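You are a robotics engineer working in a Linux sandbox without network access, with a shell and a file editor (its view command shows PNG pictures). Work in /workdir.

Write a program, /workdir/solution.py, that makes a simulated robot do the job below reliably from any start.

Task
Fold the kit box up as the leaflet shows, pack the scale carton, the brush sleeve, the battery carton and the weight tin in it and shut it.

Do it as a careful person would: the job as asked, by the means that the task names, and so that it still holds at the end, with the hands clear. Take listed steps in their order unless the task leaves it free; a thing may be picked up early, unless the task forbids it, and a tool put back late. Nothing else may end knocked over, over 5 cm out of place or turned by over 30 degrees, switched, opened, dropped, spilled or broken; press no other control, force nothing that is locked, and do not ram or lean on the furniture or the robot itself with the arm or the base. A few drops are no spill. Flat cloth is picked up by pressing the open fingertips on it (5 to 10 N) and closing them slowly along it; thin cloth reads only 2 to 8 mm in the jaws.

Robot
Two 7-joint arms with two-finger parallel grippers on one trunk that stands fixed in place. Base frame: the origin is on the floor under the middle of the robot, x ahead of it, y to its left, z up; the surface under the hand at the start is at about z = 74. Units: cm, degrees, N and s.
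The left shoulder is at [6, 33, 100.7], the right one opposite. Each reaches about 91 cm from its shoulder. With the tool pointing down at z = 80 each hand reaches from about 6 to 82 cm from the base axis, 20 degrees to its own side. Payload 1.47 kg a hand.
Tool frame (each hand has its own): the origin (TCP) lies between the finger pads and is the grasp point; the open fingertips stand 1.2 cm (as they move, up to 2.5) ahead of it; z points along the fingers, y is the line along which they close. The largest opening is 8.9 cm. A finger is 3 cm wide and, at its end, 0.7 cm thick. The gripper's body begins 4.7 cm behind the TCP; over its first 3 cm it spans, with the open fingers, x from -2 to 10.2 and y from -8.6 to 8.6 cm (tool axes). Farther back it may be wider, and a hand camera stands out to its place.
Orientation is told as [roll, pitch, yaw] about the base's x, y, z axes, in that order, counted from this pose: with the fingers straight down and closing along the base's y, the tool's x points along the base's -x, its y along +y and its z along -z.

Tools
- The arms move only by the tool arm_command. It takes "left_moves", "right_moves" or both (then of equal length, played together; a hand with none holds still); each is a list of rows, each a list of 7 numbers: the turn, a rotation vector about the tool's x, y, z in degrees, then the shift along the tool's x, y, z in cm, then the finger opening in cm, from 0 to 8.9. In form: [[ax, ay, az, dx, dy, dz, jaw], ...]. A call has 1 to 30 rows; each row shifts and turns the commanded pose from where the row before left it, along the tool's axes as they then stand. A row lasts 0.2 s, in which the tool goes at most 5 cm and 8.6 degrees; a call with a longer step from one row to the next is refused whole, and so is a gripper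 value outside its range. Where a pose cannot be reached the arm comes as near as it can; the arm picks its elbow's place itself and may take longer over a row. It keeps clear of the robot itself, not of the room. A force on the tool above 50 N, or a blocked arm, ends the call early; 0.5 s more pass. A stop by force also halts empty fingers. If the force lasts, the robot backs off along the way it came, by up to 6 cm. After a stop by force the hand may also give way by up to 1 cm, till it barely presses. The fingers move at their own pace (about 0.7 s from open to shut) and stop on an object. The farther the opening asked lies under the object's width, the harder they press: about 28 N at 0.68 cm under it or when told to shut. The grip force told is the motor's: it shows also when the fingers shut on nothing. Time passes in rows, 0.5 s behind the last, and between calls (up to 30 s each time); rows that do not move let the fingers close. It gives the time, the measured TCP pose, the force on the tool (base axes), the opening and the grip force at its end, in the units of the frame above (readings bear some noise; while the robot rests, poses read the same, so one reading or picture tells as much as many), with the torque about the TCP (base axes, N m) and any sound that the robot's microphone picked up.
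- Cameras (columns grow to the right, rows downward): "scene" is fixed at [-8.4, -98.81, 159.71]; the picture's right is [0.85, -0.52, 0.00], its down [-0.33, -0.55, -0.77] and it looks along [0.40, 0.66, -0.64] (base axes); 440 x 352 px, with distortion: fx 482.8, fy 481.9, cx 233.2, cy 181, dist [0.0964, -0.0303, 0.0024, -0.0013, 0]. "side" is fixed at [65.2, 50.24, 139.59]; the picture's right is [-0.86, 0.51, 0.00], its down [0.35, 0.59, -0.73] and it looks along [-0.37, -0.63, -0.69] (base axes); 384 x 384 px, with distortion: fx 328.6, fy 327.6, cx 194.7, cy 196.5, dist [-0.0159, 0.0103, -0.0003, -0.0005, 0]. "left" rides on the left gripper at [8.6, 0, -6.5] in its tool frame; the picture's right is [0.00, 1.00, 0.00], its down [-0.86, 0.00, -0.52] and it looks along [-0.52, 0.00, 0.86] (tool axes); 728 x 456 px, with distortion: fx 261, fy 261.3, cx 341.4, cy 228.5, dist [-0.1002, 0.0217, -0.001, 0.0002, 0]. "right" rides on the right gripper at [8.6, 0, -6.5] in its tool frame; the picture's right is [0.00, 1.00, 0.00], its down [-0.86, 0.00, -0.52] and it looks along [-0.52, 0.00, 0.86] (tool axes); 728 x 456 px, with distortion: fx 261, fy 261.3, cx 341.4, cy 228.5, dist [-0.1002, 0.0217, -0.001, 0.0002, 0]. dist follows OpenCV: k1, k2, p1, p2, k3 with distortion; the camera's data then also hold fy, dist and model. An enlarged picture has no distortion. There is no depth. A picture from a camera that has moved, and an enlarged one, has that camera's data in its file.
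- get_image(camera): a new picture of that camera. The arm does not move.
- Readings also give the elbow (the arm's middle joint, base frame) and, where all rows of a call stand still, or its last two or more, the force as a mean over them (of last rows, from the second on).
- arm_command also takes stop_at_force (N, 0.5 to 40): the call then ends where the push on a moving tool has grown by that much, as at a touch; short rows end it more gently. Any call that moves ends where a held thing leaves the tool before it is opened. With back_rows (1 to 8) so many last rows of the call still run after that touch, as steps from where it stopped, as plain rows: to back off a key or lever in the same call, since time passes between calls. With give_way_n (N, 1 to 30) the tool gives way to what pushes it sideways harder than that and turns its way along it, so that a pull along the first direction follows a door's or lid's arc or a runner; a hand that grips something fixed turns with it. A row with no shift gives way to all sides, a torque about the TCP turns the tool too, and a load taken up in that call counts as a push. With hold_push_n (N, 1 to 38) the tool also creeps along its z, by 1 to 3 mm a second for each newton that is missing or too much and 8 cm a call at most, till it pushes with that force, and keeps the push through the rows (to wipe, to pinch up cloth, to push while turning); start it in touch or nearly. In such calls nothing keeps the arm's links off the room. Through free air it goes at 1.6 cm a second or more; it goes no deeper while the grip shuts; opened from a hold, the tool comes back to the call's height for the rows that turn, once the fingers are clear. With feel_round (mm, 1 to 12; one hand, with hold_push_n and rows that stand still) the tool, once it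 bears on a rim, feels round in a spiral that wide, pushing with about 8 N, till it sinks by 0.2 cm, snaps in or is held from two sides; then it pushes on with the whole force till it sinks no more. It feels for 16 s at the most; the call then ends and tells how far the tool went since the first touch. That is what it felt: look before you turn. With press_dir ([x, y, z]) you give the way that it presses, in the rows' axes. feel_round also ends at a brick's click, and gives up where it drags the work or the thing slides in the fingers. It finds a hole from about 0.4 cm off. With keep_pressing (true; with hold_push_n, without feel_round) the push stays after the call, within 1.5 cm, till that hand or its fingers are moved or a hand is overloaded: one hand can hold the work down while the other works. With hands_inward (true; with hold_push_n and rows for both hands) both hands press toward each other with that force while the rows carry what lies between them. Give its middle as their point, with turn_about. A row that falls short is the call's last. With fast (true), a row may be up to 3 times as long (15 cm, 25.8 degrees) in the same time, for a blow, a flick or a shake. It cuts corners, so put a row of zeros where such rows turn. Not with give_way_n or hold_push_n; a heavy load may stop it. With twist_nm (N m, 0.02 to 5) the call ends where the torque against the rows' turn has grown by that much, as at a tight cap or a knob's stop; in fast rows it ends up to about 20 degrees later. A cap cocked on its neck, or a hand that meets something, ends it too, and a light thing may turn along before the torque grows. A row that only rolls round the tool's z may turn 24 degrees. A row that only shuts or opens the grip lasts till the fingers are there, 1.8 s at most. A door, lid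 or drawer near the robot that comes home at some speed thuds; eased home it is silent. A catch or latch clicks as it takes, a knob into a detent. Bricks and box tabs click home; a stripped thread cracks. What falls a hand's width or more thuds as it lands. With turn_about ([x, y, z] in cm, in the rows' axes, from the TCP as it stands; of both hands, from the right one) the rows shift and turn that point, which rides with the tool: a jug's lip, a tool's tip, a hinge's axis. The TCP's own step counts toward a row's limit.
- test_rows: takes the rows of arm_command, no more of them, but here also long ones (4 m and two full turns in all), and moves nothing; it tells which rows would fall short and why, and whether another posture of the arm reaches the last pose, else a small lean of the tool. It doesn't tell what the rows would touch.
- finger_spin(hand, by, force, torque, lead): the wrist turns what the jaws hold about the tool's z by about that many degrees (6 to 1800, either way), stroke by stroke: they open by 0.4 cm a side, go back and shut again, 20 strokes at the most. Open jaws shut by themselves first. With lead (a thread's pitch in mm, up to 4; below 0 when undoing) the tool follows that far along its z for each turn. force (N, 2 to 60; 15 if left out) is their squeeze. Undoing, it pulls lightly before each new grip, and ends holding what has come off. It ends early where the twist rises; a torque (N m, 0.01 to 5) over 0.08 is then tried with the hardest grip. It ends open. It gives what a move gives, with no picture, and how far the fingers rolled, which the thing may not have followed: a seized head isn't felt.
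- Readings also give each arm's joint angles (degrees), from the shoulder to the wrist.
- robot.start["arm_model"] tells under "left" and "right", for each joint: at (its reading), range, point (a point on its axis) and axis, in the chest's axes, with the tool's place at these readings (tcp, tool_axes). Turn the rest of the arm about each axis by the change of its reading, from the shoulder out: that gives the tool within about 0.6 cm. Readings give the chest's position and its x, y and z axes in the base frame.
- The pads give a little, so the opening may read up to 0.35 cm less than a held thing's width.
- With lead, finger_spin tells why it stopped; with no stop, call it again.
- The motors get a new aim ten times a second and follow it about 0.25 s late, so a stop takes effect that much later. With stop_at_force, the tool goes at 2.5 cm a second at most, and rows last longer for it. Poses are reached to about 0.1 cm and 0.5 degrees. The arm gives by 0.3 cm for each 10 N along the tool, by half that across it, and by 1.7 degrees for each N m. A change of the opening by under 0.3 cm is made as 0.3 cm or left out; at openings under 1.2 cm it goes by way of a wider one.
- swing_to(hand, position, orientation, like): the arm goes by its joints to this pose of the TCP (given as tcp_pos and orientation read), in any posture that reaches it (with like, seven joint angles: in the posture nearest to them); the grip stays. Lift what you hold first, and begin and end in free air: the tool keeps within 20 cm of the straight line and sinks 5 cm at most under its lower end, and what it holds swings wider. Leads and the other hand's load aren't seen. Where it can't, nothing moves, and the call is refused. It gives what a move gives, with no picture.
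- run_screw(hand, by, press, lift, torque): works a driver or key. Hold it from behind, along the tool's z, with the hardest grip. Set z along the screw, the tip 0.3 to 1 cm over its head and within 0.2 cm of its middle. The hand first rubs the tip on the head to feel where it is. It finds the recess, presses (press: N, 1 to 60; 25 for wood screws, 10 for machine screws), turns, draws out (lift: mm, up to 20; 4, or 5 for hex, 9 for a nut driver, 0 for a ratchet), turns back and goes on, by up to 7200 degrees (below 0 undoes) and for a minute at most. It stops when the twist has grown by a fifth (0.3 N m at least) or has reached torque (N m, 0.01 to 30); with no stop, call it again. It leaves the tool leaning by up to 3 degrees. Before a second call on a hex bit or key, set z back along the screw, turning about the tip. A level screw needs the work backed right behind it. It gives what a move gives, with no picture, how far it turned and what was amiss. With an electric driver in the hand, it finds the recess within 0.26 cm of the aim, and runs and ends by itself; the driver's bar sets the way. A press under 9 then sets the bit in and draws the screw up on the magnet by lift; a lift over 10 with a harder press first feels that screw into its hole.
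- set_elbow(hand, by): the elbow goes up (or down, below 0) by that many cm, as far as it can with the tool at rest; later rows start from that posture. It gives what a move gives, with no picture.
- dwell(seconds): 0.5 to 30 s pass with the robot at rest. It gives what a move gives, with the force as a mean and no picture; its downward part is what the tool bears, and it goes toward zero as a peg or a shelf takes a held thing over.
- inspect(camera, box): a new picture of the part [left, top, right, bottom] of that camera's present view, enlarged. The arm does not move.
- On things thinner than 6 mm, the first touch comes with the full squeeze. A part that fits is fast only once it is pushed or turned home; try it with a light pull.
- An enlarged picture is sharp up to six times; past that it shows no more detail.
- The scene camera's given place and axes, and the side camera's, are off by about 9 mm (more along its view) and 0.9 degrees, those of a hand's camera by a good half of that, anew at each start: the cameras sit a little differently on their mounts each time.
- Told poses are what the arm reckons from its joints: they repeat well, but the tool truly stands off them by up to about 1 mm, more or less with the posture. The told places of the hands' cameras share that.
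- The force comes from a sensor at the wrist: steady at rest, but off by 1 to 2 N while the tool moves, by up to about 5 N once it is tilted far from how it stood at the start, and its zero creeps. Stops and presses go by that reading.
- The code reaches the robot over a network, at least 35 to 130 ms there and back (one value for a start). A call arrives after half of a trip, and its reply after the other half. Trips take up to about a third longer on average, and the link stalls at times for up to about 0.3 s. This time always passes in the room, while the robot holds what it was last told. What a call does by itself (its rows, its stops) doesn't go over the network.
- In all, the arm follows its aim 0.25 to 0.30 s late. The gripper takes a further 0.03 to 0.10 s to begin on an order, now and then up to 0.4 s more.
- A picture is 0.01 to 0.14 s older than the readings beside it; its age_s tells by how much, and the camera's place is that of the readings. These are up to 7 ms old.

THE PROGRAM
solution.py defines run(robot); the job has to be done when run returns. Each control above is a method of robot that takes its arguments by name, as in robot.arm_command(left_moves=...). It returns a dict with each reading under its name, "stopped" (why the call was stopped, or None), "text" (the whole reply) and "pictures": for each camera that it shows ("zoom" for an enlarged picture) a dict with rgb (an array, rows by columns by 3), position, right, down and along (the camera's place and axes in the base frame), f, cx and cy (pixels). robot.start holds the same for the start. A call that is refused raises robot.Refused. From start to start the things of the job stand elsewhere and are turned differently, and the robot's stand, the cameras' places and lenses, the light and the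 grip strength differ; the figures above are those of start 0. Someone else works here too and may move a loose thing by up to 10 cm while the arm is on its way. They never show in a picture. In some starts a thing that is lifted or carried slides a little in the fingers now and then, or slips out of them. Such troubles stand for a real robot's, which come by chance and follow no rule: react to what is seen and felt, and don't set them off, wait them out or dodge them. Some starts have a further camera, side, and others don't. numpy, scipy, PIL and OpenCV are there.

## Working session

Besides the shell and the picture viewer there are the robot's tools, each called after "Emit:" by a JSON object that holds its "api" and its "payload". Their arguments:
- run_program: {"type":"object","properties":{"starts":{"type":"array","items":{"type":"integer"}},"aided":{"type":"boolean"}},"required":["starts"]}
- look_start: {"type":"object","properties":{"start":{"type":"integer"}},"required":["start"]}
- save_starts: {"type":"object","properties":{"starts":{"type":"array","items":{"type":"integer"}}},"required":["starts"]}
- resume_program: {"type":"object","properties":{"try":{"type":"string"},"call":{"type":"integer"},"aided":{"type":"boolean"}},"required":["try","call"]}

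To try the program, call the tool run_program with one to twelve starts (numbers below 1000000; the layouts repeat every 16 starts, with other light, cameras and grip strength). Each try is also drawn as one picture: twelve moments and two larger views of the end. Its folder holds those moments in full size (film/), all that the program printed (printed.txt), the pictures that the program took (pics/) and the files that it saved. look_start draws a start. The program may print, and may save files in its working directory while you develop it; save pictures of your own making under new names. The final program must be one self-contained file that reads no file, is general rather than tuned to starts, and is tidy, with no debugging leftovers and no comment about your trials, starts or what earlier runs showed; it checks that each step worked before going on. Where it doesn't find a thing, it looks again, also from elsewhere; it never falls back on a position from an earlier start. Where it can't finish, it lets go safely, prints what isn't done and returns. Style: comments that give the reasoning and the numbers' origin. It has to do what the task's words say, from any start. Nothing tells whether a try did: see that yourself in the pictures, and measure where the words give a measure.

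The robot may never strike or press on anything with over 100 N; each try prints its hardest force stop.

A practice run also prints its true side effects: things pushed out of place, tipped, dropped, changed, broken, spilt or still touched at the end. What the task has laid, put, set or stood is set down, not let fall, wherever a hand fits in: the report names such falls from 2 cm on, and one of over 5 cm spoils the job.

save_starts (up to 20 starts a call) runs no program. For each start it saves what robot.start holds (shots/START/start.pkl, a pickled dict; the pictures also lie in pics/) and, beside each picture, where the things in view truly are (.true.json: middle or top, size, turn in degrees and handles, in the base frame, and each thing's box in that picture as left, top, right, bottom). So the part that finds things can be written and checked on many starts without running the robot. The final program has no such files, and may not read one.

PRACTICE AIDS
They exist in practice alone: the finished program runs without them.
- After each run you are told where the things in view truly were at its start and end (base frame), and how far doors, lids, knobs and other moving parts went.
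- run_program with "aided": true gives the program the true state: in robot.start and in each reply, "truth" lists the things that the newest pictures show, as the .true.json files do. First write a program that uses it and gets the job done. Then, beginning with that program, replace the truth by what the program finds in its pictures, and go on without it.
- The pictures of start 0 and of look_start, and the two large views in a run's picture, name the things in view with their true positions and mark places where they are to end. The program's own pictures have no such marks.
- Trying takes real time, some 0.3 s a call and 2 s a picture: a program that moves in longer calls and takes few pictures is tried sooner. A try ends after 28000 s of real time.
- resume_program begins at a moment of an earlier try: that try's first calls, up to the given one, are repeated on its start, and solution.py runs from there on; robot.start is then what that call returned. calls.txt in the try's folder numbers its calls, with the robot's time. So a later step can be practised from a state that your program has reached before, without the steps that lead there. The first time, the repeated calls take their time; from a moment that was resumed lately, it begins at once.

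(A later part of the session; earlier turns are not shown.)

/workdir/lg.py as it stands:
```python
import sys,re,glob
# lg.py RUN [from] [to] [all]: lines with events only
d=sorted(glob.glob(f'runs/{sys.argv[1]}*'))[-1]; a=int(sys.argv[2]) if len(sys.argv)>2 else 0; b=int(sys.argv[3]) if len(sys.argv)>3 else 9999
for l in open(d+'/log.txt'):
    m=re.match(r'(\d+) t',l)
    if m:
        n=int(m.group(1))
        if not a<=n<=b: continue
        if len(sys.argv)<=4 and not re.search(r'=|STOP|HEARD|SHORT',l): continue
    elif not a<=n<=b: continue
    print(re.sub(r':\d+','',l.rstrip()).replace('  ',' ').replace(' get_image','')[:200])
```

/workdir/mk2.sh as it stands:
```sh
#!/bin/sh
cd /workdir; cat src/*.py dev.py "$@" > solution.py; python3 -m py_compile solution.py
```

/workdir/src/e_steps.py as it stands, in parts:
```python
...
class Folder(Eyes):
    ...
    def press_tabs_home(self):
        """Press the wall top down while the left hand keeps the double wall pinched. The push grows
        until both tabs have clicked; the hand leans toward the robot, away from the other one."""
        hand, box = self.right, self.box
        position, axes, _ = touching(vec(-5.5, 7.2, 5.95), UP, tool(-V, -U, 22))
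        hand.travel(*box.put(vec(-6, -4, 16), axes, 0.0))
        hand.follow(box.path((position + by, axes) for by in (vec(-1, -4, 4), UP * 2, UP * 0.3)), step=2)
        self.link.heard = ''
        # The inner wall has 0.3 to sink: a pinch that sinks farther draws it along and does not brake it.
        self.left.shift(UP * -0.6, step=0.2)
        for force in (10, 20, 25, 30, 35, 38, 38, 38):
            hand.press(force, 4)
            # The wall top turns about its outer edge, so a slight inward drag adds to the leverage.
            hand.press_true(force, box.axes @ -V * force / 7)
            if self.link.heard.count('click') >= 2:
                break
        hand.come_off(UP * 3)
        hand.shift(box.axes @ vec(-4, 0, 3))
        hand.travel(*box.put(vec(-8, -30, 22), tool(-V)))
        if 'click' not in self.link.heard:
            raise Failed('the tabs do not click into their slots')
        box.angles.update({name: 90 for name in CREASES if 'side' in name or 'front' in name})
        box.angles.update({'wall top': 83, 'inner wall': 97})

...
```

```bash
cd /workdir; sed -i 's/self.left.shift(UP \* -0.6, step=0.2)/self.left.shift(UP * -0.8, step=0.2)/' src/e_steps.py; sed -n 612,680p runs/074_start208/log.txt | sed 's/J\[[^]]*\]//g' | cut -c1-130
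```

```text
537 t1023 view:727 get_image
  see 537 0.16 at 41.3,-3.8,2.3
  thing brush sleeve 0.70 at 43.2,-3.8,74.3 92
538 t1026 look:797  L(-0.0 -3.0 22.0) F(0 0 -1) w2.79 
539 t1026 look:797  L(0.1 -3.0 22.0) F(0 0 -1) w2.79 
540 t1026 view:727 get_image
  see 540 0.16 at 41.3,-3.8,2.2
  thing battery carton 0.08 at 39.0,-6.6,74.3 92
541 t1030 find_good:817  L(2.3 19.2 22.0) F(0 0 -0) w8.88 
542 t1030 find_good:817  L(2.4 19.2 21.9) F(0 0 -0) w8.88 
543 t1030 view:727 get_image
  thing board 0.90 at 42.9,16.5,74.0 2
  thing battery carton 0.68 at 38.7,17.3,74.9 92
544 t1033 pick:1400  L(-1.8 21.2 14.2) F(-0 0 -1) w4.81 
545 t1033 pick:1400  L(-1.7 21.2 14.1) F(0 0 -0) w4.81 
546 t1037 pick:1401  L(-1.7 21.2 6.7) F(0 0 -0) w4.81 
547 t1037 view:727 get_image
  thing battery carton 0.41 at 38.8,17.4,74.9 93
548 t1038 pick:1410  L(-1.7 21.2 6.1) F(0 0 -0) w4.81 
549 t1039 pick:1411  L(-1.7 21.2 4.1) F(0 0 -1) w4.81 
550 t1040 pick:1413  L(-1.7 21.2 4.1) F(0 0 -0) w2.73 
551 t1042 pick:1416  L(-1.7 21.2 4.1) F(0 0 -1) w2.39 
552 t1043 pick:1419  L(-1.7 21.3 10.3) F(0 0 -1) w2.39 
553 t1044 set_down:1431  L(0.9 12.6 10.2) F(0 1 -1) w2.04  STOP row 5 (left hand): the held thing left the tool
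554 t1046 set_down:1431  L(5.8 -3.1 10.3) F(1 0 -1) w2.04 
555 t1047 set_down:1431  L(5.8 -3.1 10.3) F(0 0 -1) w2.04 
  PRINT Trying again: the battery carton is not in the hand
556 t1048 pack:1481  L(5.8 -3.1 13.3) F(0 1 -0) w2.04 
557 t1049 pack:1481  L(5.7 -3.1 22.1) F(0 0 -1) w2.04 
558 t1052 look:797  L(0.1 -3.0 21.9) F(0 0 -1) w2.04 
559 t1053 look:797  L(0.1 -3.0 22.1) F(0 0 -1) w2.04 
560 t1053 view:727 get_image
  see 560 0.17 at 41.3,-3.8,2.0
  thing battery carton 0.12 at 38.9,-6.5,74.3 92
561 t1056 find_good:817  L(2.2 19.3 22.1) F(0 0 -1) w8.88 
562 t1057 find_good:817  L(2.3 19.3 22.0) F(0 0 -1) w8.88 
563 t1057 view:727 get_image
  thing board 0.89 at 42.9,16.5,74.0 2
  thing battery carton 0.36 at 40.5,12.5,74.9 73
564 t1059 pick:1400  L(-0.3 16.4 14.1) F(0 0 -1) w4.81 
565 t1060 pick:1400  L(-0.3 16.4 14.2) F(0 0 -0) w4.81 
566 t1064 pick:1401  L(-0.3 16.4 6.7) F(0 0 -0) w4.81 
567 t1064 view:727 get_image
  thing battery carton 0.52 at 40.6,12.4,74.9 73
568 t1064 pick:1410  L(-0.1 16.2 6.3) F(1 0 -0) w4.81 
569 t1066 pick:1411  L(-0.3 16.3 4.2) F(0 0 -1) w4.81 
570 t1067 pick:1413  L(-0.3 16.3 4.2) F(0 0 -0) w2.73 
571 t1068 pick:1416  L(-0.3 16.3 4.2) F(0 0 -1) w2.39 
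572 t1070 pick:1419  L(-0.2 16.3 10.3) F(0 0 -1) w2.39 
573 t1072 set_down:1431  L(5.8 -3.2 10.4) F(0 -0 -0) w2.39 
574 t1073 set_down:1431  L(5.8 -3.0 10.3) F(0 0 -1) w2.39 
575 t1073 view:727 get_image
  see 575 0.19 at 41.1,-3.8,1.7
  thing battery carton 0.68 at 47.1,-6.6,81.0 3
576 t1075 set_down:1442  L(5.8 -3.1 10.3) F(0 0 -1) w2.39 
577 t1078 set_down:1443  L(5.9 -3.1 4.8) F(0 -0 -1) w2.39 
578 t1080 set_down:1447  L(5.9 -3.1 3.6) F(0 0 -0) w2.39  STOP row 8 (left hand): touch
579 t1080 set_down:1449  L(5.9 -3.1 3.6) F(0 0 -0) w3.0 
580 t1082 set_down:1450  L(5.8 -3.0 11.6) F(0 0 -1) w3.0 
581 t1085 look:797  L(-0.2 -3.0 22.1) F(0 0 -0) w3.0 
582 t1086 look:797  L(0.1 -3.0 21.9) F(0 0 -1) w3.0 
583 t1086 view:727 get_image
  see 583 0.17 at 41.3,-3.8,2.1
  thing battery carton 0.59 at 47.0,-6.8,74.3 -1
584 t1088 look:797  L(0.0 -3.0 22.0) F(0 0 -0) w3.0 
585 t1088 look:797  L(0.0 -3.0 22.0) F(0 0 -1) w3.0 
586 t1088 view:727 get_image
  see 586 0.17 at 41.3,-3.8,2.2
  thing weight tin 0.01 at 38.5,-6.4,74.3 1
```

```bash
cd /workdir; ./mk2.sh
```

```text
(no output)
```

Emit:
{"api": "run_program", "payload": {"starts": [219,213,214,222,209,210]}}

```text
start 219: the program ran to its end; ended at 1283 s after 676 calls; force stops 0; side effects: none; picture: runs/078_start219/film.png
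truly, at the start (base frame, cm): kit box middle [39.6, -18.1, 74.1], turned -161.0 degrees; scale carton middle [56.2, 13.8, 75.9], turned -88.0 degrees; kit box inside top [39.6, -18.2, 74.3], turned -161.0 degrees; brush sleeve middle [48.2, 13.5, 75.7], turned -88.0 degrees; battery carton middle [42.2, 14.2, 75.7], turned -88.0 degrees; weight tin middle [35.8, 11.9, 75.8], turned -88.0 degrees; leaflet middle [75.1, -18.7, 87.3], turned -98.0 degrees; kit box left back ear middle [54.6, -23.7, 74.1], turned to 0.0 degrees (shut 90.0, open 0.0); kit box left side middle [51.2, -14.0, 74.1], turned to 0.0 degrees (shut 90.0, open 0.0); kit box left lid wing middle [56.9, -33.7, 74.1], turned to 0.0 degrees (shut 90.0, open 0.0); goods board middle [46.2, 13.4, 74.4], turned -88.0 degrees; kit box back wall middle [43.0, -27.8, 74.1], turned to -0.0 degrees (shut 90.0, open 0.0); kit box left front ear middle [47.8, -4.3, 74.1], turned to -0.0 degrees (shut 90.0, open 0.0); kit box lid middle [46.2, -37.1, 74.1], turned to 0.0 degrees (shut 90.0, open 0.0); kit box front wall middle [36.1, -8.3, 74.1], turned to -0.0 degrees (shut 90.0, open 0.0); kit box wall top middle [35.2, -5.5, 74.1], turned to -0.0 degrees (shut 90.0, open 0.0)
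truly, at the end (base frame, cm): kit box middle [44.0, -7.5, 74.1], turned -180.0 degrees; scale carton middle [40.3, -7.7, 75.3], turned -90.0 degrees; kit box inside top [44.0, -7.7, 74.3], turned -180.0 degrees; brush sleeve middle [45.9, -7.6, 75.1], turned -90.0 degrees; battery carton middle [49.9, -10.8, 75.1], turned -180.0 degrees; weight tin middle [49.9, -5.7, 75.2], turned -177.0 degrees; kit box right back ear middle [37.3, -14.9, 76.8], turned to 89.5 degrees (shut 90.0, open 0.0); kit box back wall middle [44.0, -15.3, 76.8], turned to 87.6 degrees (shut 90.0, open 0.0); kit box lid middle [44.0, -8.2, 79.5], turned to 92.0 degrees (shut 90.0, open 0.0); kit box left back ear middle [50.8, -14.8, 76.8], turned to 89.5 degrees (shut 90.0, open 0.0); kit box right lid wing middle [34.9, -7.9, 77.5], turned to 91.2 degrees (shut 90.0, open 0.0); goods board middle [46.2, 13.4, 74.4], turned -88.0 degrees; kit box right side middle [34.3, -7.5, 76.8], turned to 89.5 degrees (shut 90.0, open 0.0); kit box left lid wing middle [53.2, -7.8, 77.5], turned to 89.2 degrees (shut 90.0, open 0.0); kit box left side middle [53.7, -7.4, 76.8], turned to 89.4 degrees (shut 90.0, open 0.0); kit box wall top middle [44.0, -0.1, 79.4], turned to 90.8 degrees (shut 90.0, open 0.0)
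truly, parts that move: kit box left back ear turns from 90 (shut) to 0 (open) degrees: 0 at the start, -13.1 to 144.7 on the way, 89.5 at the end; kit box left side turns from 90 (shut) to 0 (open) degrees: 0 at the start, 0 to 141 on the way, 89.4 at the end; kit box left lid wing turns from 90 (shut) to 0 (open) degrees: 0 at the start, 0 to 149.5 on the way, 89.2 at the end; kit box back wall turns from 90 (shut) to 0 (open) degrees: -0 at the start, -0.2 to 89.8 on the way, 87.6 at the end; kit box left front ear turns from 90 (shut) to 0 (open) degrees: -0 at the start, -13.1 to 139.6 on the way, 89.6 at the end; kit box lid turns from 90 (shut) to 0 (open) degrees: 0 at the start, -0.4 to 92 on the way, 92 at the end; kit box front wall turns from 90 (shut) to 0 (open) degrees: -0 at the start, -0 to 90.6 on the way, 89.5 at the end; kit box wall top turns from 90 (shut) to 0 (open) degrees: -0 at the start, -0 to 92.6 on the way, 90.8 at the end
The box is folded, packed and shut.

start 213: the program ran to its end; ended at 1111 s after 580 calls; force stops 0; side effects: none; picture: runs/078_start213/film.png
truly, at the start (base frame, cm): kit box middle [39.7, -18.9, 74.1], turned 173.0 degrees; scale carton middle [56.1, 9.9, 75.9], turned -100.0 degrees; kit box inside top [39.7, -19.0, 74.3], turned 173.0 degrees; brush sleeve middle [48.3, 11.3, 75.7], turned -100.0 degrees; battery carton middle [42.5, 13.4, 75.7], turned -100.0 degrees; weight tin middle [35.8, 12.5, 75.8], turned -100.0 degrees; kit box left back ear middle [50.7, -30.5, 74.1], turned to 0.0 degrees (shut 90.0, open 0.0); kit box left side middle [51.9, -20.4, 74.1], turned to 0.0 degrees (shut 90.0, open 0.0); kit box left lid wing middle [48.4, -40.5, 74.1], turned to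 0.0 degrees (shut 90.0, open 0.0); leaflet middle [76.3, -12.6, 87.3], turned -96.0 degrees; kit box back wall middle [38.4, -29.1, 74.1], turned to -0.0 degrees (shut 90.0, open 0.0); goods board middle [46.3, 11.7, 74.4], turned -100.0 degrees; kit box left front ear middle [53.1, -10.2, 74.1], turned to -0.0 degrees (shut 90.0, open 0.0); kit box lid middle [37.3, -38.8, 74.1], turned to 0.0 degrees (shut 90.0, open 0.0); kit box front wall middle [40.9, -8.6, 74.1], turned to -0.0 degrees (shut 90.0, open 0.0); kit box wall top middle [41.3, -5.6, 74.1], turned to -0.0 degrees (shut 90.0, open 0.0)
truly, at the end (base frame, cm): kit box middle [42.8, -9.5, 74.1], turned 178.0 degrees; scale carton middle [39.1, -9.5, 75.3], turned -92.0 degrees; kit box inside top [42.8, -9.6, 74.3], turned 178.0 degrees; brush sleeve middle [44.8, -9.9, 75.1], turned -92.0 degrees; battery carton middle [48.6, -13.0, 75.1], turned 178.0 degrees; weight tin middle [48.8, -7.9, 75.2], turned 168.0 degrees; kit box lid flap middle [42.3, -31.2, 89.0], turned to 68.0 degrees (shut 90.0, open 0.0); kit box right lid wing middle [33.2, -25.3, 83.9], turned to 90.0 degrees (shut 90.0, open 0.0); kit box lid middle [42.4, -26.7, 82.2], turned to 4.7 degrees (shut 90.0, open 0.0); kit box left lid wing middle [51.6, -25.8, 83.9], turned to 88.7 degrees (shut 90.0, open 0.0); kit box right back ear middle [35.9, -16.8, 76.8], turned to 86.3 degrees (shut 90.0, open 0.0); kit box back wall middle [42.6, -19.2, 75.8], turned to 37.3 degrees (shut 90.0, open 0.0); kit box left back ear middle [49.4, -17.2, 76.8], turned to 85.4 degrees (shut 90.0, open 0.0); kit box right side middle [33.2, -9.2, 76.8], turned to 89.5 degrees (shut 90.0, open 0.0); goods board middle [46.3, 11.7, 74.4], turned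 -100.0 degrees; kit box left side middle [52.5, -9.7, 76.8], turned to 89.4 degrees (shut 90.0, open 0.0)
truly, parts that move: kit box left back ear turns from 90 (shut) to 0 (open) degrees: 0 at the start, -10.9 to 144.4 on the way, 85.4 at the end; kit box left side turns from 90 (shut) to 0 (open) degrees: 0 at the start, 0 to 139.9 on the way, 89.4 at the end; kit box left lid wing turns from 90 (shut) to 0 (open) degrees: 0 at the start, 0 to 148.7 on the way, 88.7 at the end; kit box back wall turns from 90 (shut) to 0 (open) degrees: -0 at the start, -0.5 to 37.3 on the way, 37.3 at the end; kit box left front ear turns from 90 (shut) to 0 (open) degrees: -0 at the start, -10.9 to 142.2 on the way, 89.6 at the end; kit box lid turns from 90 (shut) to 0 (open) degrees: 0 at the start, -0.4 to 17.4 on the way, 4.7 at the end; kit box front wall turns from 90 (shut) to 0 (open) degrees: -0 at the start, -0 to 90.5 on the way, 89.5 at the end; kit box wall top turns from 90 (shut) to 0 (open) degrees: -0 at the start, -0 to 92.7 on the way, 91.4 at the end
Trying again: the scale carton has moved
Stopped because left hand out of reach, approached as far as the arm can. Not done: pack the weight tin; shut the lid

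start 214: the program ran to its end; ended at 529 s after 273 calls; force stops 2, the hardest at 50 N; side effects: kit flap is still touched; picture: runs/078_start214/film.png
truly, at the start (base frame, cm): kit box middle [35.8, -7.3, 74.1], turned 166.0 degrees; scale carton middle [48.4, 22.2, 75.9], turned -92.0 degrees; kit box inside top [35.8, -7.4, 74.3], turned 166.0 degrees; brush sleeve middle [40.4, 22.4, 75.7], turned -92.0 degrees; battery carton middle [34.5, 23.6, 75.7], turned -92.0 degrees; weight tin middle [27.9, 21.9, 75.8], turned -92.0 degrees; duster middle [71.8, -39.8, 76.1], its own corners [[65.7, -42.5, 74.1], [62.3, -34.9, 74.4], [73.2, -44.9, 78.2], [77.3, -48.2, 74.1]], 21% lying open; kit box left back ear middle [45.3, -20.1, 74.1], turned to 0.0 degrees (shut 90.0, open 0.0); kit box left lid wing middle [41.9, -29.8, 74.1], turned to 0.0 degrees (shut 90.0, open 0.0); kit box left side middle [47.8, -10.2, 74.1], turned to 0.0 degrees (shut 90.0, open 0.0); goods board middle [38.4, 22.5, 74.4], turned -92.0 degrees; leaflet middle [68.8, 4.4, 87.3], turned -87.0 degrees; kit box inner wall middle [39.7, 8.5, 74.1], turned to -0.0 degrees (shut 90.0, open 0.0); kit box lid middle [31.0, -26.8, 74.1], turned to -0.0 degrees (shut 90.0, open 0.0); kit box left front ear middle [50.2, -0.2, 74.1], turned to -0.0 degrees (shut 90.0, open 0.0); kit box back wall middle [33.4, -17.3, 74.1], turned to -0.0 degrees (shut 90.0, open 0.0)
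truly, at the end (base frame, cm): kit box middle [33.0, -4.9, 74.2], turned 155.0 degrees; scale carton middle [48.9, 23.0, 75.9], turned -95.0 degrees; kit box inside top [32.9, -5.1, 74.3], turned 155.0 degrees; brush sleeve middle [40.9, 23.8, 75.7], turned -95.0 degrees; battery carton middle [35.0, 25.3, 75.7], turned -95.0 degrees; weight tin middle [28.3, 23.8, 75.8], turned -95.0 degrees; kit box left back ear middle [37.4, -15.6, 77.9], turned to 79.4 degrees (shut 90.0, open 0.0); kit box right back ear middle [23.4, -8.8, 77.1], turned to 85.5 degrees (shut 90.0, open 0.0); goods board middle [38.9, 24.0, 74.4], turned -95.0 degrees; kit box back wall middle [28.7, -14.3, 74.2], turned to -0.0 degrees (shut 90.0, open 0.0); kit box left side middle [43.0, -9.6, 76.5], turned to 59.8 degrees (shut 90.0, open 0.0); kit box right side middle [24.0, -0.8, 76.8], turned to 83.5 degrees (shut 90.0, open 0.0); kit box lid middle [24.5, -23.2, 74.2], turned to 0.0 degrees (shut 90.0, open 0.0); kit box left lid wing middle [34.6, -28.2, 74.2], turned to 0.2 degrees (shut 90.0, open 0.0); kit box inner wall middle [39.8, 9.8, 74.2], turned to 0.6 degrees (shut 90.0, open 0.0); kit box right front ear middle [27.7, 8.7, 76.7], turned to -12.1 degrees (shut 90.0, open 0.0)
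truly, parts that move: kit box left back ear turns from 90 (shut) to 0 (open) degrees: 0 at the start, 0 to 135.6 on the way, 79.4 at the end; kit box left lid wing turns from 90 (shut) to 0 (open) degrees: 0 at the start, 0 to 0.2 on the way, 0.2 at the end; kit box left side turns from 90 (shut) to 0 (open) degrees: 0 at the start, 0 to 118.3 on the way, 59.8 at the end; kit box inner wall turns from 90 (shut) to 0 (open) degrees: -0 at the start, -0 to 0.6 on the way, 0.6 at the end; kit box lid turns from 90 (shut) to 0 (open) degrees: -0 at the start, -0 to 1.6 on the way, 0 at the end; kit box left front ear turns from 90 (shut) to 0 (open) degrees: -0 at the start, -4.2 to 1.5 on the way, -1.3 at the end; kit box back wall turns from 90 (shut) to 0 (open) degrees: -0 at the start, -2.1 to 0.1 on the way, -0 at the end; kit box lid flap turns from 90 (shut) to 0 (open) degrees: 0 at the start, 0 to 0 on the way, 0 at the end
Trying again: the far side does not come off the table
Trying again: stopped in row 5 (left hand): the force on the tool passed its limit at 50 N (the readings are from after the stop); the commanded pose is now the measured one
Trying again: right hand out of reach, approached as far as the arm can
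Trying again: right hand out of reach, approached as far as the arm can
Stopped because right hand out of reach, approached as far as the arm can. Not done: fold the tray; fold the lid; pack the scale carton; pack the brush sleeve; pack the battery carton; pack the weight tin; shut the lid
The right hand stays where it is: right hand out of reach, approached as far as the arm can

start 222: the program ran to its end; ended at 1173 s after 603 calls; force stops 0; side effects: none; picture: runs/078_start222/film.png
truly, at the start (base frame, cm): kit box middle [38.4, -25.4, 74.1], turned 172.0 degrees; scale carton middle [40.5, 9.7, 75.9], turned 77.0 degrees; kit box inside top [38.4, -25.6, 74.3], turned 172.0 degrees; brush sleeve middle [48.3, 7.9, 75.7], turned 77.0 degrees; battery carton middle [53.9, 5.5, 75.7], turned 77.0 degrees; weight tin middle [60.6, 6.0, 75.8], turned 77.0 degrees; kit box left side middle [50.7, -27.0, 74.1], turned to 0.0 degrees (shut 90.0, open 0.0); kit box back wall middle [37.1, -35.6, 74.1], turned to -0.0 degrees (shut 90.0, open 0.0); kit box left back ear middle [49.3, -37.2, 74.1], turned to 0.0 degrees (shut 90.0, open 0.0); kit box front wall middle [39.8, -15.2, 74.1], turned to -0.0 degrees (shut 90.0, open 0.0); kit box left front ear middle [52.0, -16.9, 74.1], turned to -0.0 degrees (shut 90.0, open 0.0); kit box wall top middle [40.2, -12.2, 74.1], turned to -0.0 degrees (shut 90.0, open 0.0); kit box right side middle [26.2, -23.8, 74.1], turned to -0.0 degrees (shut 90.0, open 0.0); kit box lid middle [35.8, -45.4, 74.1], turned to -0.0 degrees (shut 90.0, open 0.0); kit box inner wall middle [40.6, -9.3, 74.1], turned to -0.0 degrees (shut 90.0, open 0.0); kit box left lid wing middle [46.9, -47.2, 74.1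], turned to 0.0 degrees (shut 90.0, open 0.0)
truly, at the end (base frame, cm): kit box middle [44.3, -13.3, 74.1], turned 176.0 degrees; scale carton middle [40.7, -13.1, 75.3], turned 87.0 degrees; kit box inside top [44.3, -13.5, 74.3], turned 176.0 degrees; brush sleeve middle [46.3, -13.5, 75.1], turned 86.0 degrees; battery carton middle [50.1, -17.2, 75.1], turned -3.0 degrees; weight tin middle [50.2, -12.1, 75.2], turned -17.0 degrees; kit box right back ear middle [37.1, -20.2, 76.8], turned to 89.5 degrees (shut 90.0, open 0.0); kit box back wall middle [43.8, -21.1, 76.8], turned to 87.6 degrees (shut 90.0, open 0.0); kit box lid middle [44.2, -14.0, 79.4], turned to 92.7 degrees (shut 90.0, open 0.0); kit box right lid wing middle [35.1, -13.1, 77.4], turned to 90.8 degrees (shut 90.0, open 0.0); kit box left back ear middle [50.5, -21.1, 76.8], turned to 89.5 degrees (shut 90.0, open 0.0); kit box right side middle [34.6, -12.7, 76.8], turned to 89.5 degrees (shut 90.0, open 0.0); kit box left lid wing middle [53.5, -14.3, 77.4], turned to 89.3 degrees (shut 90.0, open 0.0); kit box wall top middle [44.8, -6.0, 79.4], turned to 91.8 degrees (shut 90.0, open 0.0); kit box left side middle [53.9, -13.9, 76.8], turned to 89.5 degrees (shut 90.0, open 0.0); kit box lid flap middle [44.7, -6.8, 77.2], turned to 87.1 degrees (shut 90.0, open 0.0)
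truly, parts that move: kit box left side turns from 90 (shut) to 0 (open) degrees: 0 at the start, 0 to 140.4 on the way, 89.5 at the end; kit box back wall turns from 90 (shut) to 0 (open) degrees: -0 at the start, -0.1 to 90.1 on the way, 87.6 at the end; kit box left back ear turns from 90 (shut) to 0 (open) degrees: 0 at the start, -12 to 144.7 on the way, 89.5 at the end; kit box front wall turns from 90 (shut) to 0 (open) degrees: -0 at the start, -0 to 90.5 on the way, 89.5 at the end; kit box left front ear turns from 90 (shut) to 0 (open) degrees: -0 at the start, -12.1 to 139.1 on the way, 89.6 at the end; kit box wall top turns from 90 (shut) to 0 (open) degrees: -0 at the start, -0 to 93 on the way, 91.8 at the end; kit box right side turns from 90 (shut) to 0 (open) degrees: -0 at the start, -0 to 143.9 on the way, 89.5 at the end; kit box lid turns from 90 (shut) to 0 (open) degrees: -0 at the start, -0.4 to 92.7 on the way, 92.7 at the end
The box is folded, packed and shut.

start 209: the program ran to its end; ended at 1183 s after 605 calls; force stops 0; side effects: none; picture: runs/078_start209/film.png
truly, at the start (base frame, cm): kit box middle [48.1, -22.7, 74.1], turned 176.0 degrees; scale carton middle [57.7, 12.7, 75.9], turned -89.0 degrees; kit box inside top [48.1, -22.8, 74.3], turned 176.0 degrees; brush sleeve middle [49.7, 12.6, 75.7], turned -89.0 degrees; battery carton middle [43.7, 13.6, 75.7], turned -89.0 degrees; weight tin middle [37.2, 11.5, 75.8], turned -89.0 degrees; goods board middle [47.7, 12.6, 74.4], turned -89.0 degrees; kit box right side middle [35.8, -21.9, 74.1], turned to 0.0 degrees (shut 90.0, open 0.0); kit box right front ear middle [36.5, -11.7, 74.1], turned to -0.0 degrees (shut 90.0, open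 0.0); kit box front wall middle [48.8, -12.4, 74.1], turned to -0.0 degrees (shut 90.0, open 0.0); kit box wall top middle [48.9, -9.4, 74.1], turned to -0.0 degrees (shut 90.0, open 0.0); kit box right back ear middle [35.2, -32.1, 74.1], turned to 0.0 degrees (shut 90.0, open 0.0); kit box back wall middle [47.5, -33.0, 74.1], turned to -0.0 degrees (shut 90.0, open 0.0); kit box inner wall middle [49.1, -6.5, 74.1], turned to 0.0 degrees (shut 90.0, open 0.0); kit box left side middle [60.4, -23.4, 74.1], turned to 0.0 degrees (shut 90.0, open 0.0); kit box left front ear middle [61.0, -13.2, 74.1], turned to -0.0 degrees (shut 90.0, open 0.0)
truly, at the end (base frame, cm): kit box middle [44.4, -7.7, 74.1], turned 178.0 degrees; scale carton middle [40.5, -7.9, 75.3], turned -92.0 degrees; kit box inside top [44.4, -7.9, 74.3], turned 178.0 degrees; brush sleeve middle [46.4, -8.1, 75.1], turned -91.0 degrees; battery carton middle [50.2, -11.2, 75.1], turned 178.0 degrees; weight tin middle [50.3, -6.0, 75.2], turned -180.0 degrees; kit box back wall middle [44.2, -15.5, 76.8], turned to 87.6 degrees (shut 90.0, open 0.0); kit box lid middle [44.4, -8.4, 79.4], turned to 92.5 degrees (shut 90.0, open 0.0); kit box left back ear middle [50.9, -15.2, 76.8], turned to 89.5 degrees (shut 90.0, open 0.0); kit box right lid wing middle [35.2, -7.8, 77.4], turned to 91.0 degrees (shut 90.0, open 0.0); kit box right side middle [34.7, -7.4, 76.8], turned to 89.5 degrees (shut 90.0, open 0.0); goods board middle [47.7, 12.6, 74.4], turned -89.0 degrees; kit box left lid wing middle [53.6, -8.3, 77.4], turned to 88.4 degrees (shut 90.0, open 0.0); kit box left side middle [54.1, -8.0, 76.8], turned to 89.5 degrees (shut 90.0, open 0.0); kit box wall top middle [44.6, -0.3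, 79.4], turned to 91.2 degrees (shut 90.0, open 0.0); kit box lid flap middle [44.6, -1.2, 77.2], turned to 87.2 degrees (shut 90.0, open 0.0)
truly, parts that move: kit box right side turns from 90 (shut) to 0 (open) degrees: 0 at the start, 0 to 145 on the way, 89.5 at the end; kit box right front ear turns from 90 (shut) to 0 (open) degrees: -0 at the start, -24.7 to 140.8 on the way, 89.6 at the end; kit box front wall turns from 90 (shut) to 0 (open) degrees: -0 at the start, -0 to 90.6 on the way, 89.5 at the end; kit box wall top turns from 90 (shut) to 0 (open) degrees: -0 at the start, -0 to 92.8 on the way, 91.2 at the end; kit box right back ear turns from 90 (shut) to 0 (open) degrees: 0 at the start, -24.6 to 147.4 on the way, 89.5 at the end; kit box back wall turns from 90 (shut) to 0 (open) degrees: -0 at the start, -1 to 89.9 on the way, 87.6 at the end; kit box inner wall turns from 90 (shut) to 0 (open) degrees: 0 at the start, -3.4 to 121.8 on the way, 88.1 at the end; kit box left side turns from 90 (shut) to 0 (open) degrees: 0 at the start, 0 to 140.2 on the way, 89.5 at the end
The box is folded, packed and shut.

start 210: the program ran to its end; ended at 1206 s after 607 calls; force stops 0; side effects: none; picture: runs/078_start210/film.png
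truly, at the start (base frame, cm): kit box middle [47.2, -19.6, 74.1], turned -177.0 degrees; scale carton middle [63.4, 15.6, 75.9], turned -93.0 degrees; kit box inside top [47.2, -19.8, 74.3], turned -177.0 degrees; brush sleeve middle [55.4, 16.0, 75.7], turned -93.0 degrees; battery carton middle [49.5, 17.3, 75.7], turned -93.0 degrees; weight tin middle [42.9, 15.7, 75.8], turned -93.0 degrees; kit box front wall middle [46.7, -9.3, 74.1], turned to -0.0 degrees (shut 90.0, open 0.0); kit box wall top middle [46.5, -6.3, 74.1], turned to -0.0 degrees (shut 90.0, open 0.0); kit box inner wall middle [46.3, -3.4, 74.1], turned to -0.0 degrees (shut 90.0, open 0.0); kit box right front ear middle [34.4, -10.1, 74.1], turned to -0.0 degrees (shut 90.0, open 0.0); kit box right side middle [34.9, -20.3, 74.1], turned to 0.0 degrees (shut 90.0, open 0.0); kit box left front ear middle [59.0, -8.7, 74.1], turned to -0.0 degrees (shut 90.0, open 0.0); kit box left side middle [59.5, -18.9, 74.1], turned to 0.0 degrees (shut 90.0, open 0.0); kit box back wall middle [47.8, -29.9, 74.1], turned to -0.0 degrees (shut 90.0, open 0.0); kit box right back ear middle [35.5, -30.5, 74.1], turned to 0.0 degrees (shut 90.0, open 0.0); kit box left back ear middle [60.1, -29.2, 74.1], turned to 0.0 degrees (shut 90.0, open 0.0)
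truly, at the end (base frame, cm): kit box middle [47.3, -4.1, 74.1], turned -180.0 degrees; scale carton middle [43.5, -4.6, 75.3], turned -90.0 degrees; kit box inside top [47.3, -4.3, 74.3], turned -180.0 degrees; brush sleeve middle [49.3, -4.2, 75.1], turned -90.0 degrees; battery carton middle [53.1, -7.4, 75.1], turned 180.0 degrees; weight tin middle [53.1, -2.3, 75.2], turned 177.0 degrees; kit box right back ear middle [40.6, -11.5, 76.8], turned to 89.5 degrees (shut 90.0, open 0.0); kit box back wall middle [47.3, -11.9, 76.8], turned to 87.6 degrees (shut 90.0, open 0.0); kit box lid middle [47.3, -4.8, 79.4], turned to 92.4 degrees (shut 90.0, open 0.0); goods board middle [53.4, 16.1, 74.4], turned -93.0 degrees; kit box right lid wing middle [38.1, -4.5, 77.4], turned to 91.0 degrees (shut 90.0, open 0.0); kit box left back ear middle [54.1, -11.4, 76.8], turned to 89.5 degrees (shut 90.0, open 0.0); kit box wall top middle [47.3, 3.3, 79.4], turned to 91.2 degrees (shut 90.0, open 0.0); kit box right side middle [37.6, -4.1, 76.8], turned to 89.5 degrees (shut 90.0, open 0.0); kit box right front ear middle [40.5, 3.2, 76.8], turned to 89.6 degrees (shut 90.0, open 0.0); kit box front wall middle [47.3, 3.6, 76.8], turned to 89.5 degrees (shut 90.0, open 0.0)
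truly, parts that move: kit box front wall turns from 90 (shut) to 0 (open) degrees: -0 at the start, -0 to 90.6 on the way, 89.5 at the end; kit box wall top turns from 90 (shut) to 0 (open) degrees: -0 at the start, -0 to 92.9 on the way, 91.2 at the end; kit box inner wall turns from 90 (shut) to 0 (open) degrees: -0 at the start, -2.2 to 121.7 on the way, 88.1 at the end; kit box right front ear turns from 90 (shut) to 0 (open) degrees: -0 at the start, -26.8 to 142.7 on the way, 89.6 at the end; kit box right side turns from 90 (shut) to 0 (open) degrees: 0 at the start, 0 to 145.8 on the way, 89.5 at the end; kit box left front ear turns from 90 (shut) to 0 (open) degrees: -0 at the start, -13.9 to 139.9 on the way, 89.6 at the end; kit box left side turns from 90 (shut) to 0 (open) degrees: 0 at the start, 0 to 141.3 on the way, 89.5 at the end; kit box back wall turns from 90 (shut) to 0 (open) degrees: -0 at the start, -0.4 to 89.9 on the way, 87.6 at the end
The box is folded, packed and shut.
```

```bash
cd /workdir; python3 lg.py 078_start213 540 590 all | cut -c1-200
```

```text
540 t1048 set_down L(5.8 -3.1 10.3) F(-1 2 0) w2.4 J[71 42 -33 84 25 61 31]
541 t1048 view
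 see 541 0.22 at 42.9,-9.7,-2.2
 thing battery carton 0.62 at 48.6,-13.0,81.0 -1
542 t1050 set_down L(5.9 -3.2 10.3) F(-1 2 1) w2.4 J[71 42 -33 84 25 61 31]
543 t1054 set_down L(5.9 -3.1 4.9) F(-1 2 1) w2.4 J[71 47 -32 86 28 55 29]
544 t1056 set_down L(6.0 -3.1 3.7) F(-1 2 1) w2.4 J[70 48 -31 86 29 54 29] STOP row 8 (left hand): touch
545 t1057 set_down L(5.9 -3.1 3.6) F(-1 2 0) w3.0 J[71 48 -31 86 29 54 28]
546 t1058 set_down L(5.9 -3.1 11.7) F(-1 2 1) w3.0 J[71 41 -33 83 24 63 31]
547 t1061 look L(-0.1 -3.1 22.0) F(-1 1 1) w3.0 J[93 34 -56 86 29 75 122]
548 t1062 look L(0.1 -3.0 22.1) F(-1 2 0) w3.0 J[92 34 -56 86 29 75 122]
549 t1062 view
 see 549 0.22 at 43.1,-9.7,-2.3
 thing battery carton 0.33 at 48.7,-13.2,74.3 -5
550 t1064 look L(0.0 -3.0 22.0) F(-1 2 1) w3.0 J[92 34 -56 86 29 75 121]
551 t1065 look L(0.0 -2.9 22.0) F(-1 1 1) w3.0 J[92 34 -56 86 29 75 121]
552 t1065 view
 see 552 0.22 at 43.0,-9.7,-2.0
 thing weight tin -0.03 at 39.9,-12.2,74.3 1
553 t1069 find_good L(2.7 20.4 21.9) F(-2 2 1) w8.88 J[108 -4 -77 119 -5 62 123]
554 t1070 find_good L(2.8 20.4 22.1) F(-1 2 1) w8.88 J[107 -4 -77 119 -5 62 123]
555 t1070 view
 thing board 0.89 at 46.4,11.6,74.0 169
 thing weight tin 0.82 at 35.9,12.5,74.9 2
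556 t1073 pick L(-8.0 21.9 14.1) F(-1 2 1) w6.56 J[92 -24 -56 145 -26 52 145]
557 t1073 pick L(-7.9 21.9 14.2) F(-1 2 1) w6.56 J[92 -24 -56 145 -26 52 145]
558 t1077 pick L(-7.9 21.9 6.7) F(-1 2 1) w6.56 J[104 -8 -72 150 -13 33 134]
559 t1077 view
 thing weight tin 0.59 at 35.9,12.4,74.9 1
560 t1078 pick L(-7.9 21.9 6.1) F(-1 2 1) w6.56 J[107 -5 -74 150 -10 32 132]
561 t1080 pick L(-7.9 21.9 4.1) F(-1 2 1) w6.56 J[109 8 -72 150 16 28 113]
562 t1081 pick L(-7.9 21.9 4.1) F(-1 2 1) w4.48 J[109 8 -72 150 16 28 113]
563 t1082 pick L(-7.9 21.9 4.1) F(-1 2 0) w4.16 J[109 8 -72 150 16 28 113]
564 t1084 pick L(-7.9 21.9 10.3) F(-1 2 -1) w4.16 J[100 -20 -67 148 -26 44 144]
565 t1087 set_down L(5.8 1.9 10.2) F(-1 2 -0) w4.16 J[175 -55 -112 92 -54 71 72]
566 t1088 set_down L(5.8 1.9 10.2) F(-1 2 -1) w4.16 J[175 -56 -112 92 -54 71 72]
567 t1088 view
 see 567 0.24 at 42.8,-9.6,-2.0
 thing weight tin 0.87 at 49.0,-8.0,81.0 0
568 t1090 set_down L(5.8 1.9 10.2) F(-1 2 -1) w4.16 J[175 -55 -112 93 -54 71 72]
569 t1092 set_down L(5.7 1.9 4.7) F(-1 2 -0) w4.16 J[175 -61 -113 94 -60 67 75]
570 t1095 set_down L(5.8 1.9 3.5) F(-1 2 0) w4.16 J[175 -63 -113 94 -62 67 76] STOP row 9 (left hand): touch
571 t1096 set_down L(5.8 1.9 3.5) F(-2 2 1) w4.8 J[175 -63 -113 94 -62 67 76]
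572 t1097 set_down L(5.8 2.0 11.4) F(-1 2 1) w4.8 J[173 -57 -107 92 -56 74 73]
573 t1099 look L(2.4 -1.0 17.7) F(-1 2 0) w4.8 J[175 -64 -92 88 -63 89 133] SHORT row 8 (row 8: joint 1 at its end (1 is at the shoulder); short by 1.1 cm and 7.0 degrees)
 PRINT Stopped because left hand out of reach, approached as far as the arm can. Not done: pack the weight tin; shut the lid
574 t1100 stand_clear L(2.6 -0.9 18.7) F(-1 2 1) w4.8 J[176 -63 -92 87 -62 90 133] SHORT row 1 (row 1: joint 1 at its end (1 is at the shoulder); short by 2.0 cm and 0.0 degrees)
575 t1101 stand_clear L(-0.4 -0.9 26.6) F(-1 2 1) w8.88 J[175 -49 -94 85 -49 90 131] SHORT row 3 (row 3: joint 1 at its end (1 is at the shoulder); short by 2.4 cm and 0.0 degrees)
576 t1106 stand_clear swing_to
577 t1107 stand_clear L(-6.0 37.4 28.0) F(-1 2 1) w8.88 J[3 -30 5 136 2 74 6]
578 t1108 stand_clear R(-4.1 -31.9 29.0) F(-0 -0 0) w0.0 J[-8 -30 -5 134 -3 76 -10]
579 t1110 stand_clear R(-4.2 -32.0 28.9) F(-0 -0 0) w0.0 J[-8 -30 -5 134 -3 76 -10]
580 t1111 stand_clear R(-4.2 -18.5 28.1) F(-0 -0 0) w0.0 J[-2 -31 8 136 4 74 7]
```

```bash
cd /workdir; python3 lg.py 078_start214 20 200 | sed 's/J\[[^]]*\]//g' | cut -c1-130 | head -190
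```

```text
 thing board 0.75 at 38.4,22.5,74.0 -2
 survey 35.8,-7.4,-13.7 leaflet [np.float64(59.75), np.float64(-0.03999999999999998)] mounts -0.4,0.1,0.3,-0.3,0.4,-0.5 -0.2,-0.4,
 see 38 0.36 at 35.8,-7.4,-13.7
 see 47 0.31 at 37.9,-7.9,-7.8
 see 52 0.34 at 37.9,-8.0,-7.7
 see 61 0.31 at 38.7,-8.0,-4.7
 see 66 0.34 at 38.7,-8.0,-4.7
 see 75 0.32 at 39.2,-8.0,-2.2
 see 80 0.30 at 39.2,-8.0,-2.1
 see 88 0.34 at 39.3,-8.0,-2.4
 see 91 0.34 at 39.3,-8.0,-2.4
 see 103 0.30 at 39.6,-8.0,-0.9
 see 115 0.30 at 39.7,-8.0,-1.0
 see 127 0.27 at 39.8,-8.0,-0.9
 angle near side 85 (5.3) true None
 see 130 0.27 at 39.7,-8.0,-0.9
136 t238 stroke R(12.9 -3.0 2.7) F(-0 -0 1) w4.0  STOP row 3 (left hand): the force on the tool passed its limit at 50 N (the read
 see 141 0.28 at 39.6,-8.0,-1.6
 see 152 0.28 at 37.8,-8.0,-2.4 JUMP
 see 163 0.30 at 35.8,-7.7,-3.7 JUMP
 see 174 0.31 at 34.0,-7.3,-5.9 JUMP
 PRINT Trying again: the far side does not come off the table
 see 180 0.29 at 34.0,-7.3,-6.0
 see 192 0.26 at 34.0,-7.3,-6.5
```

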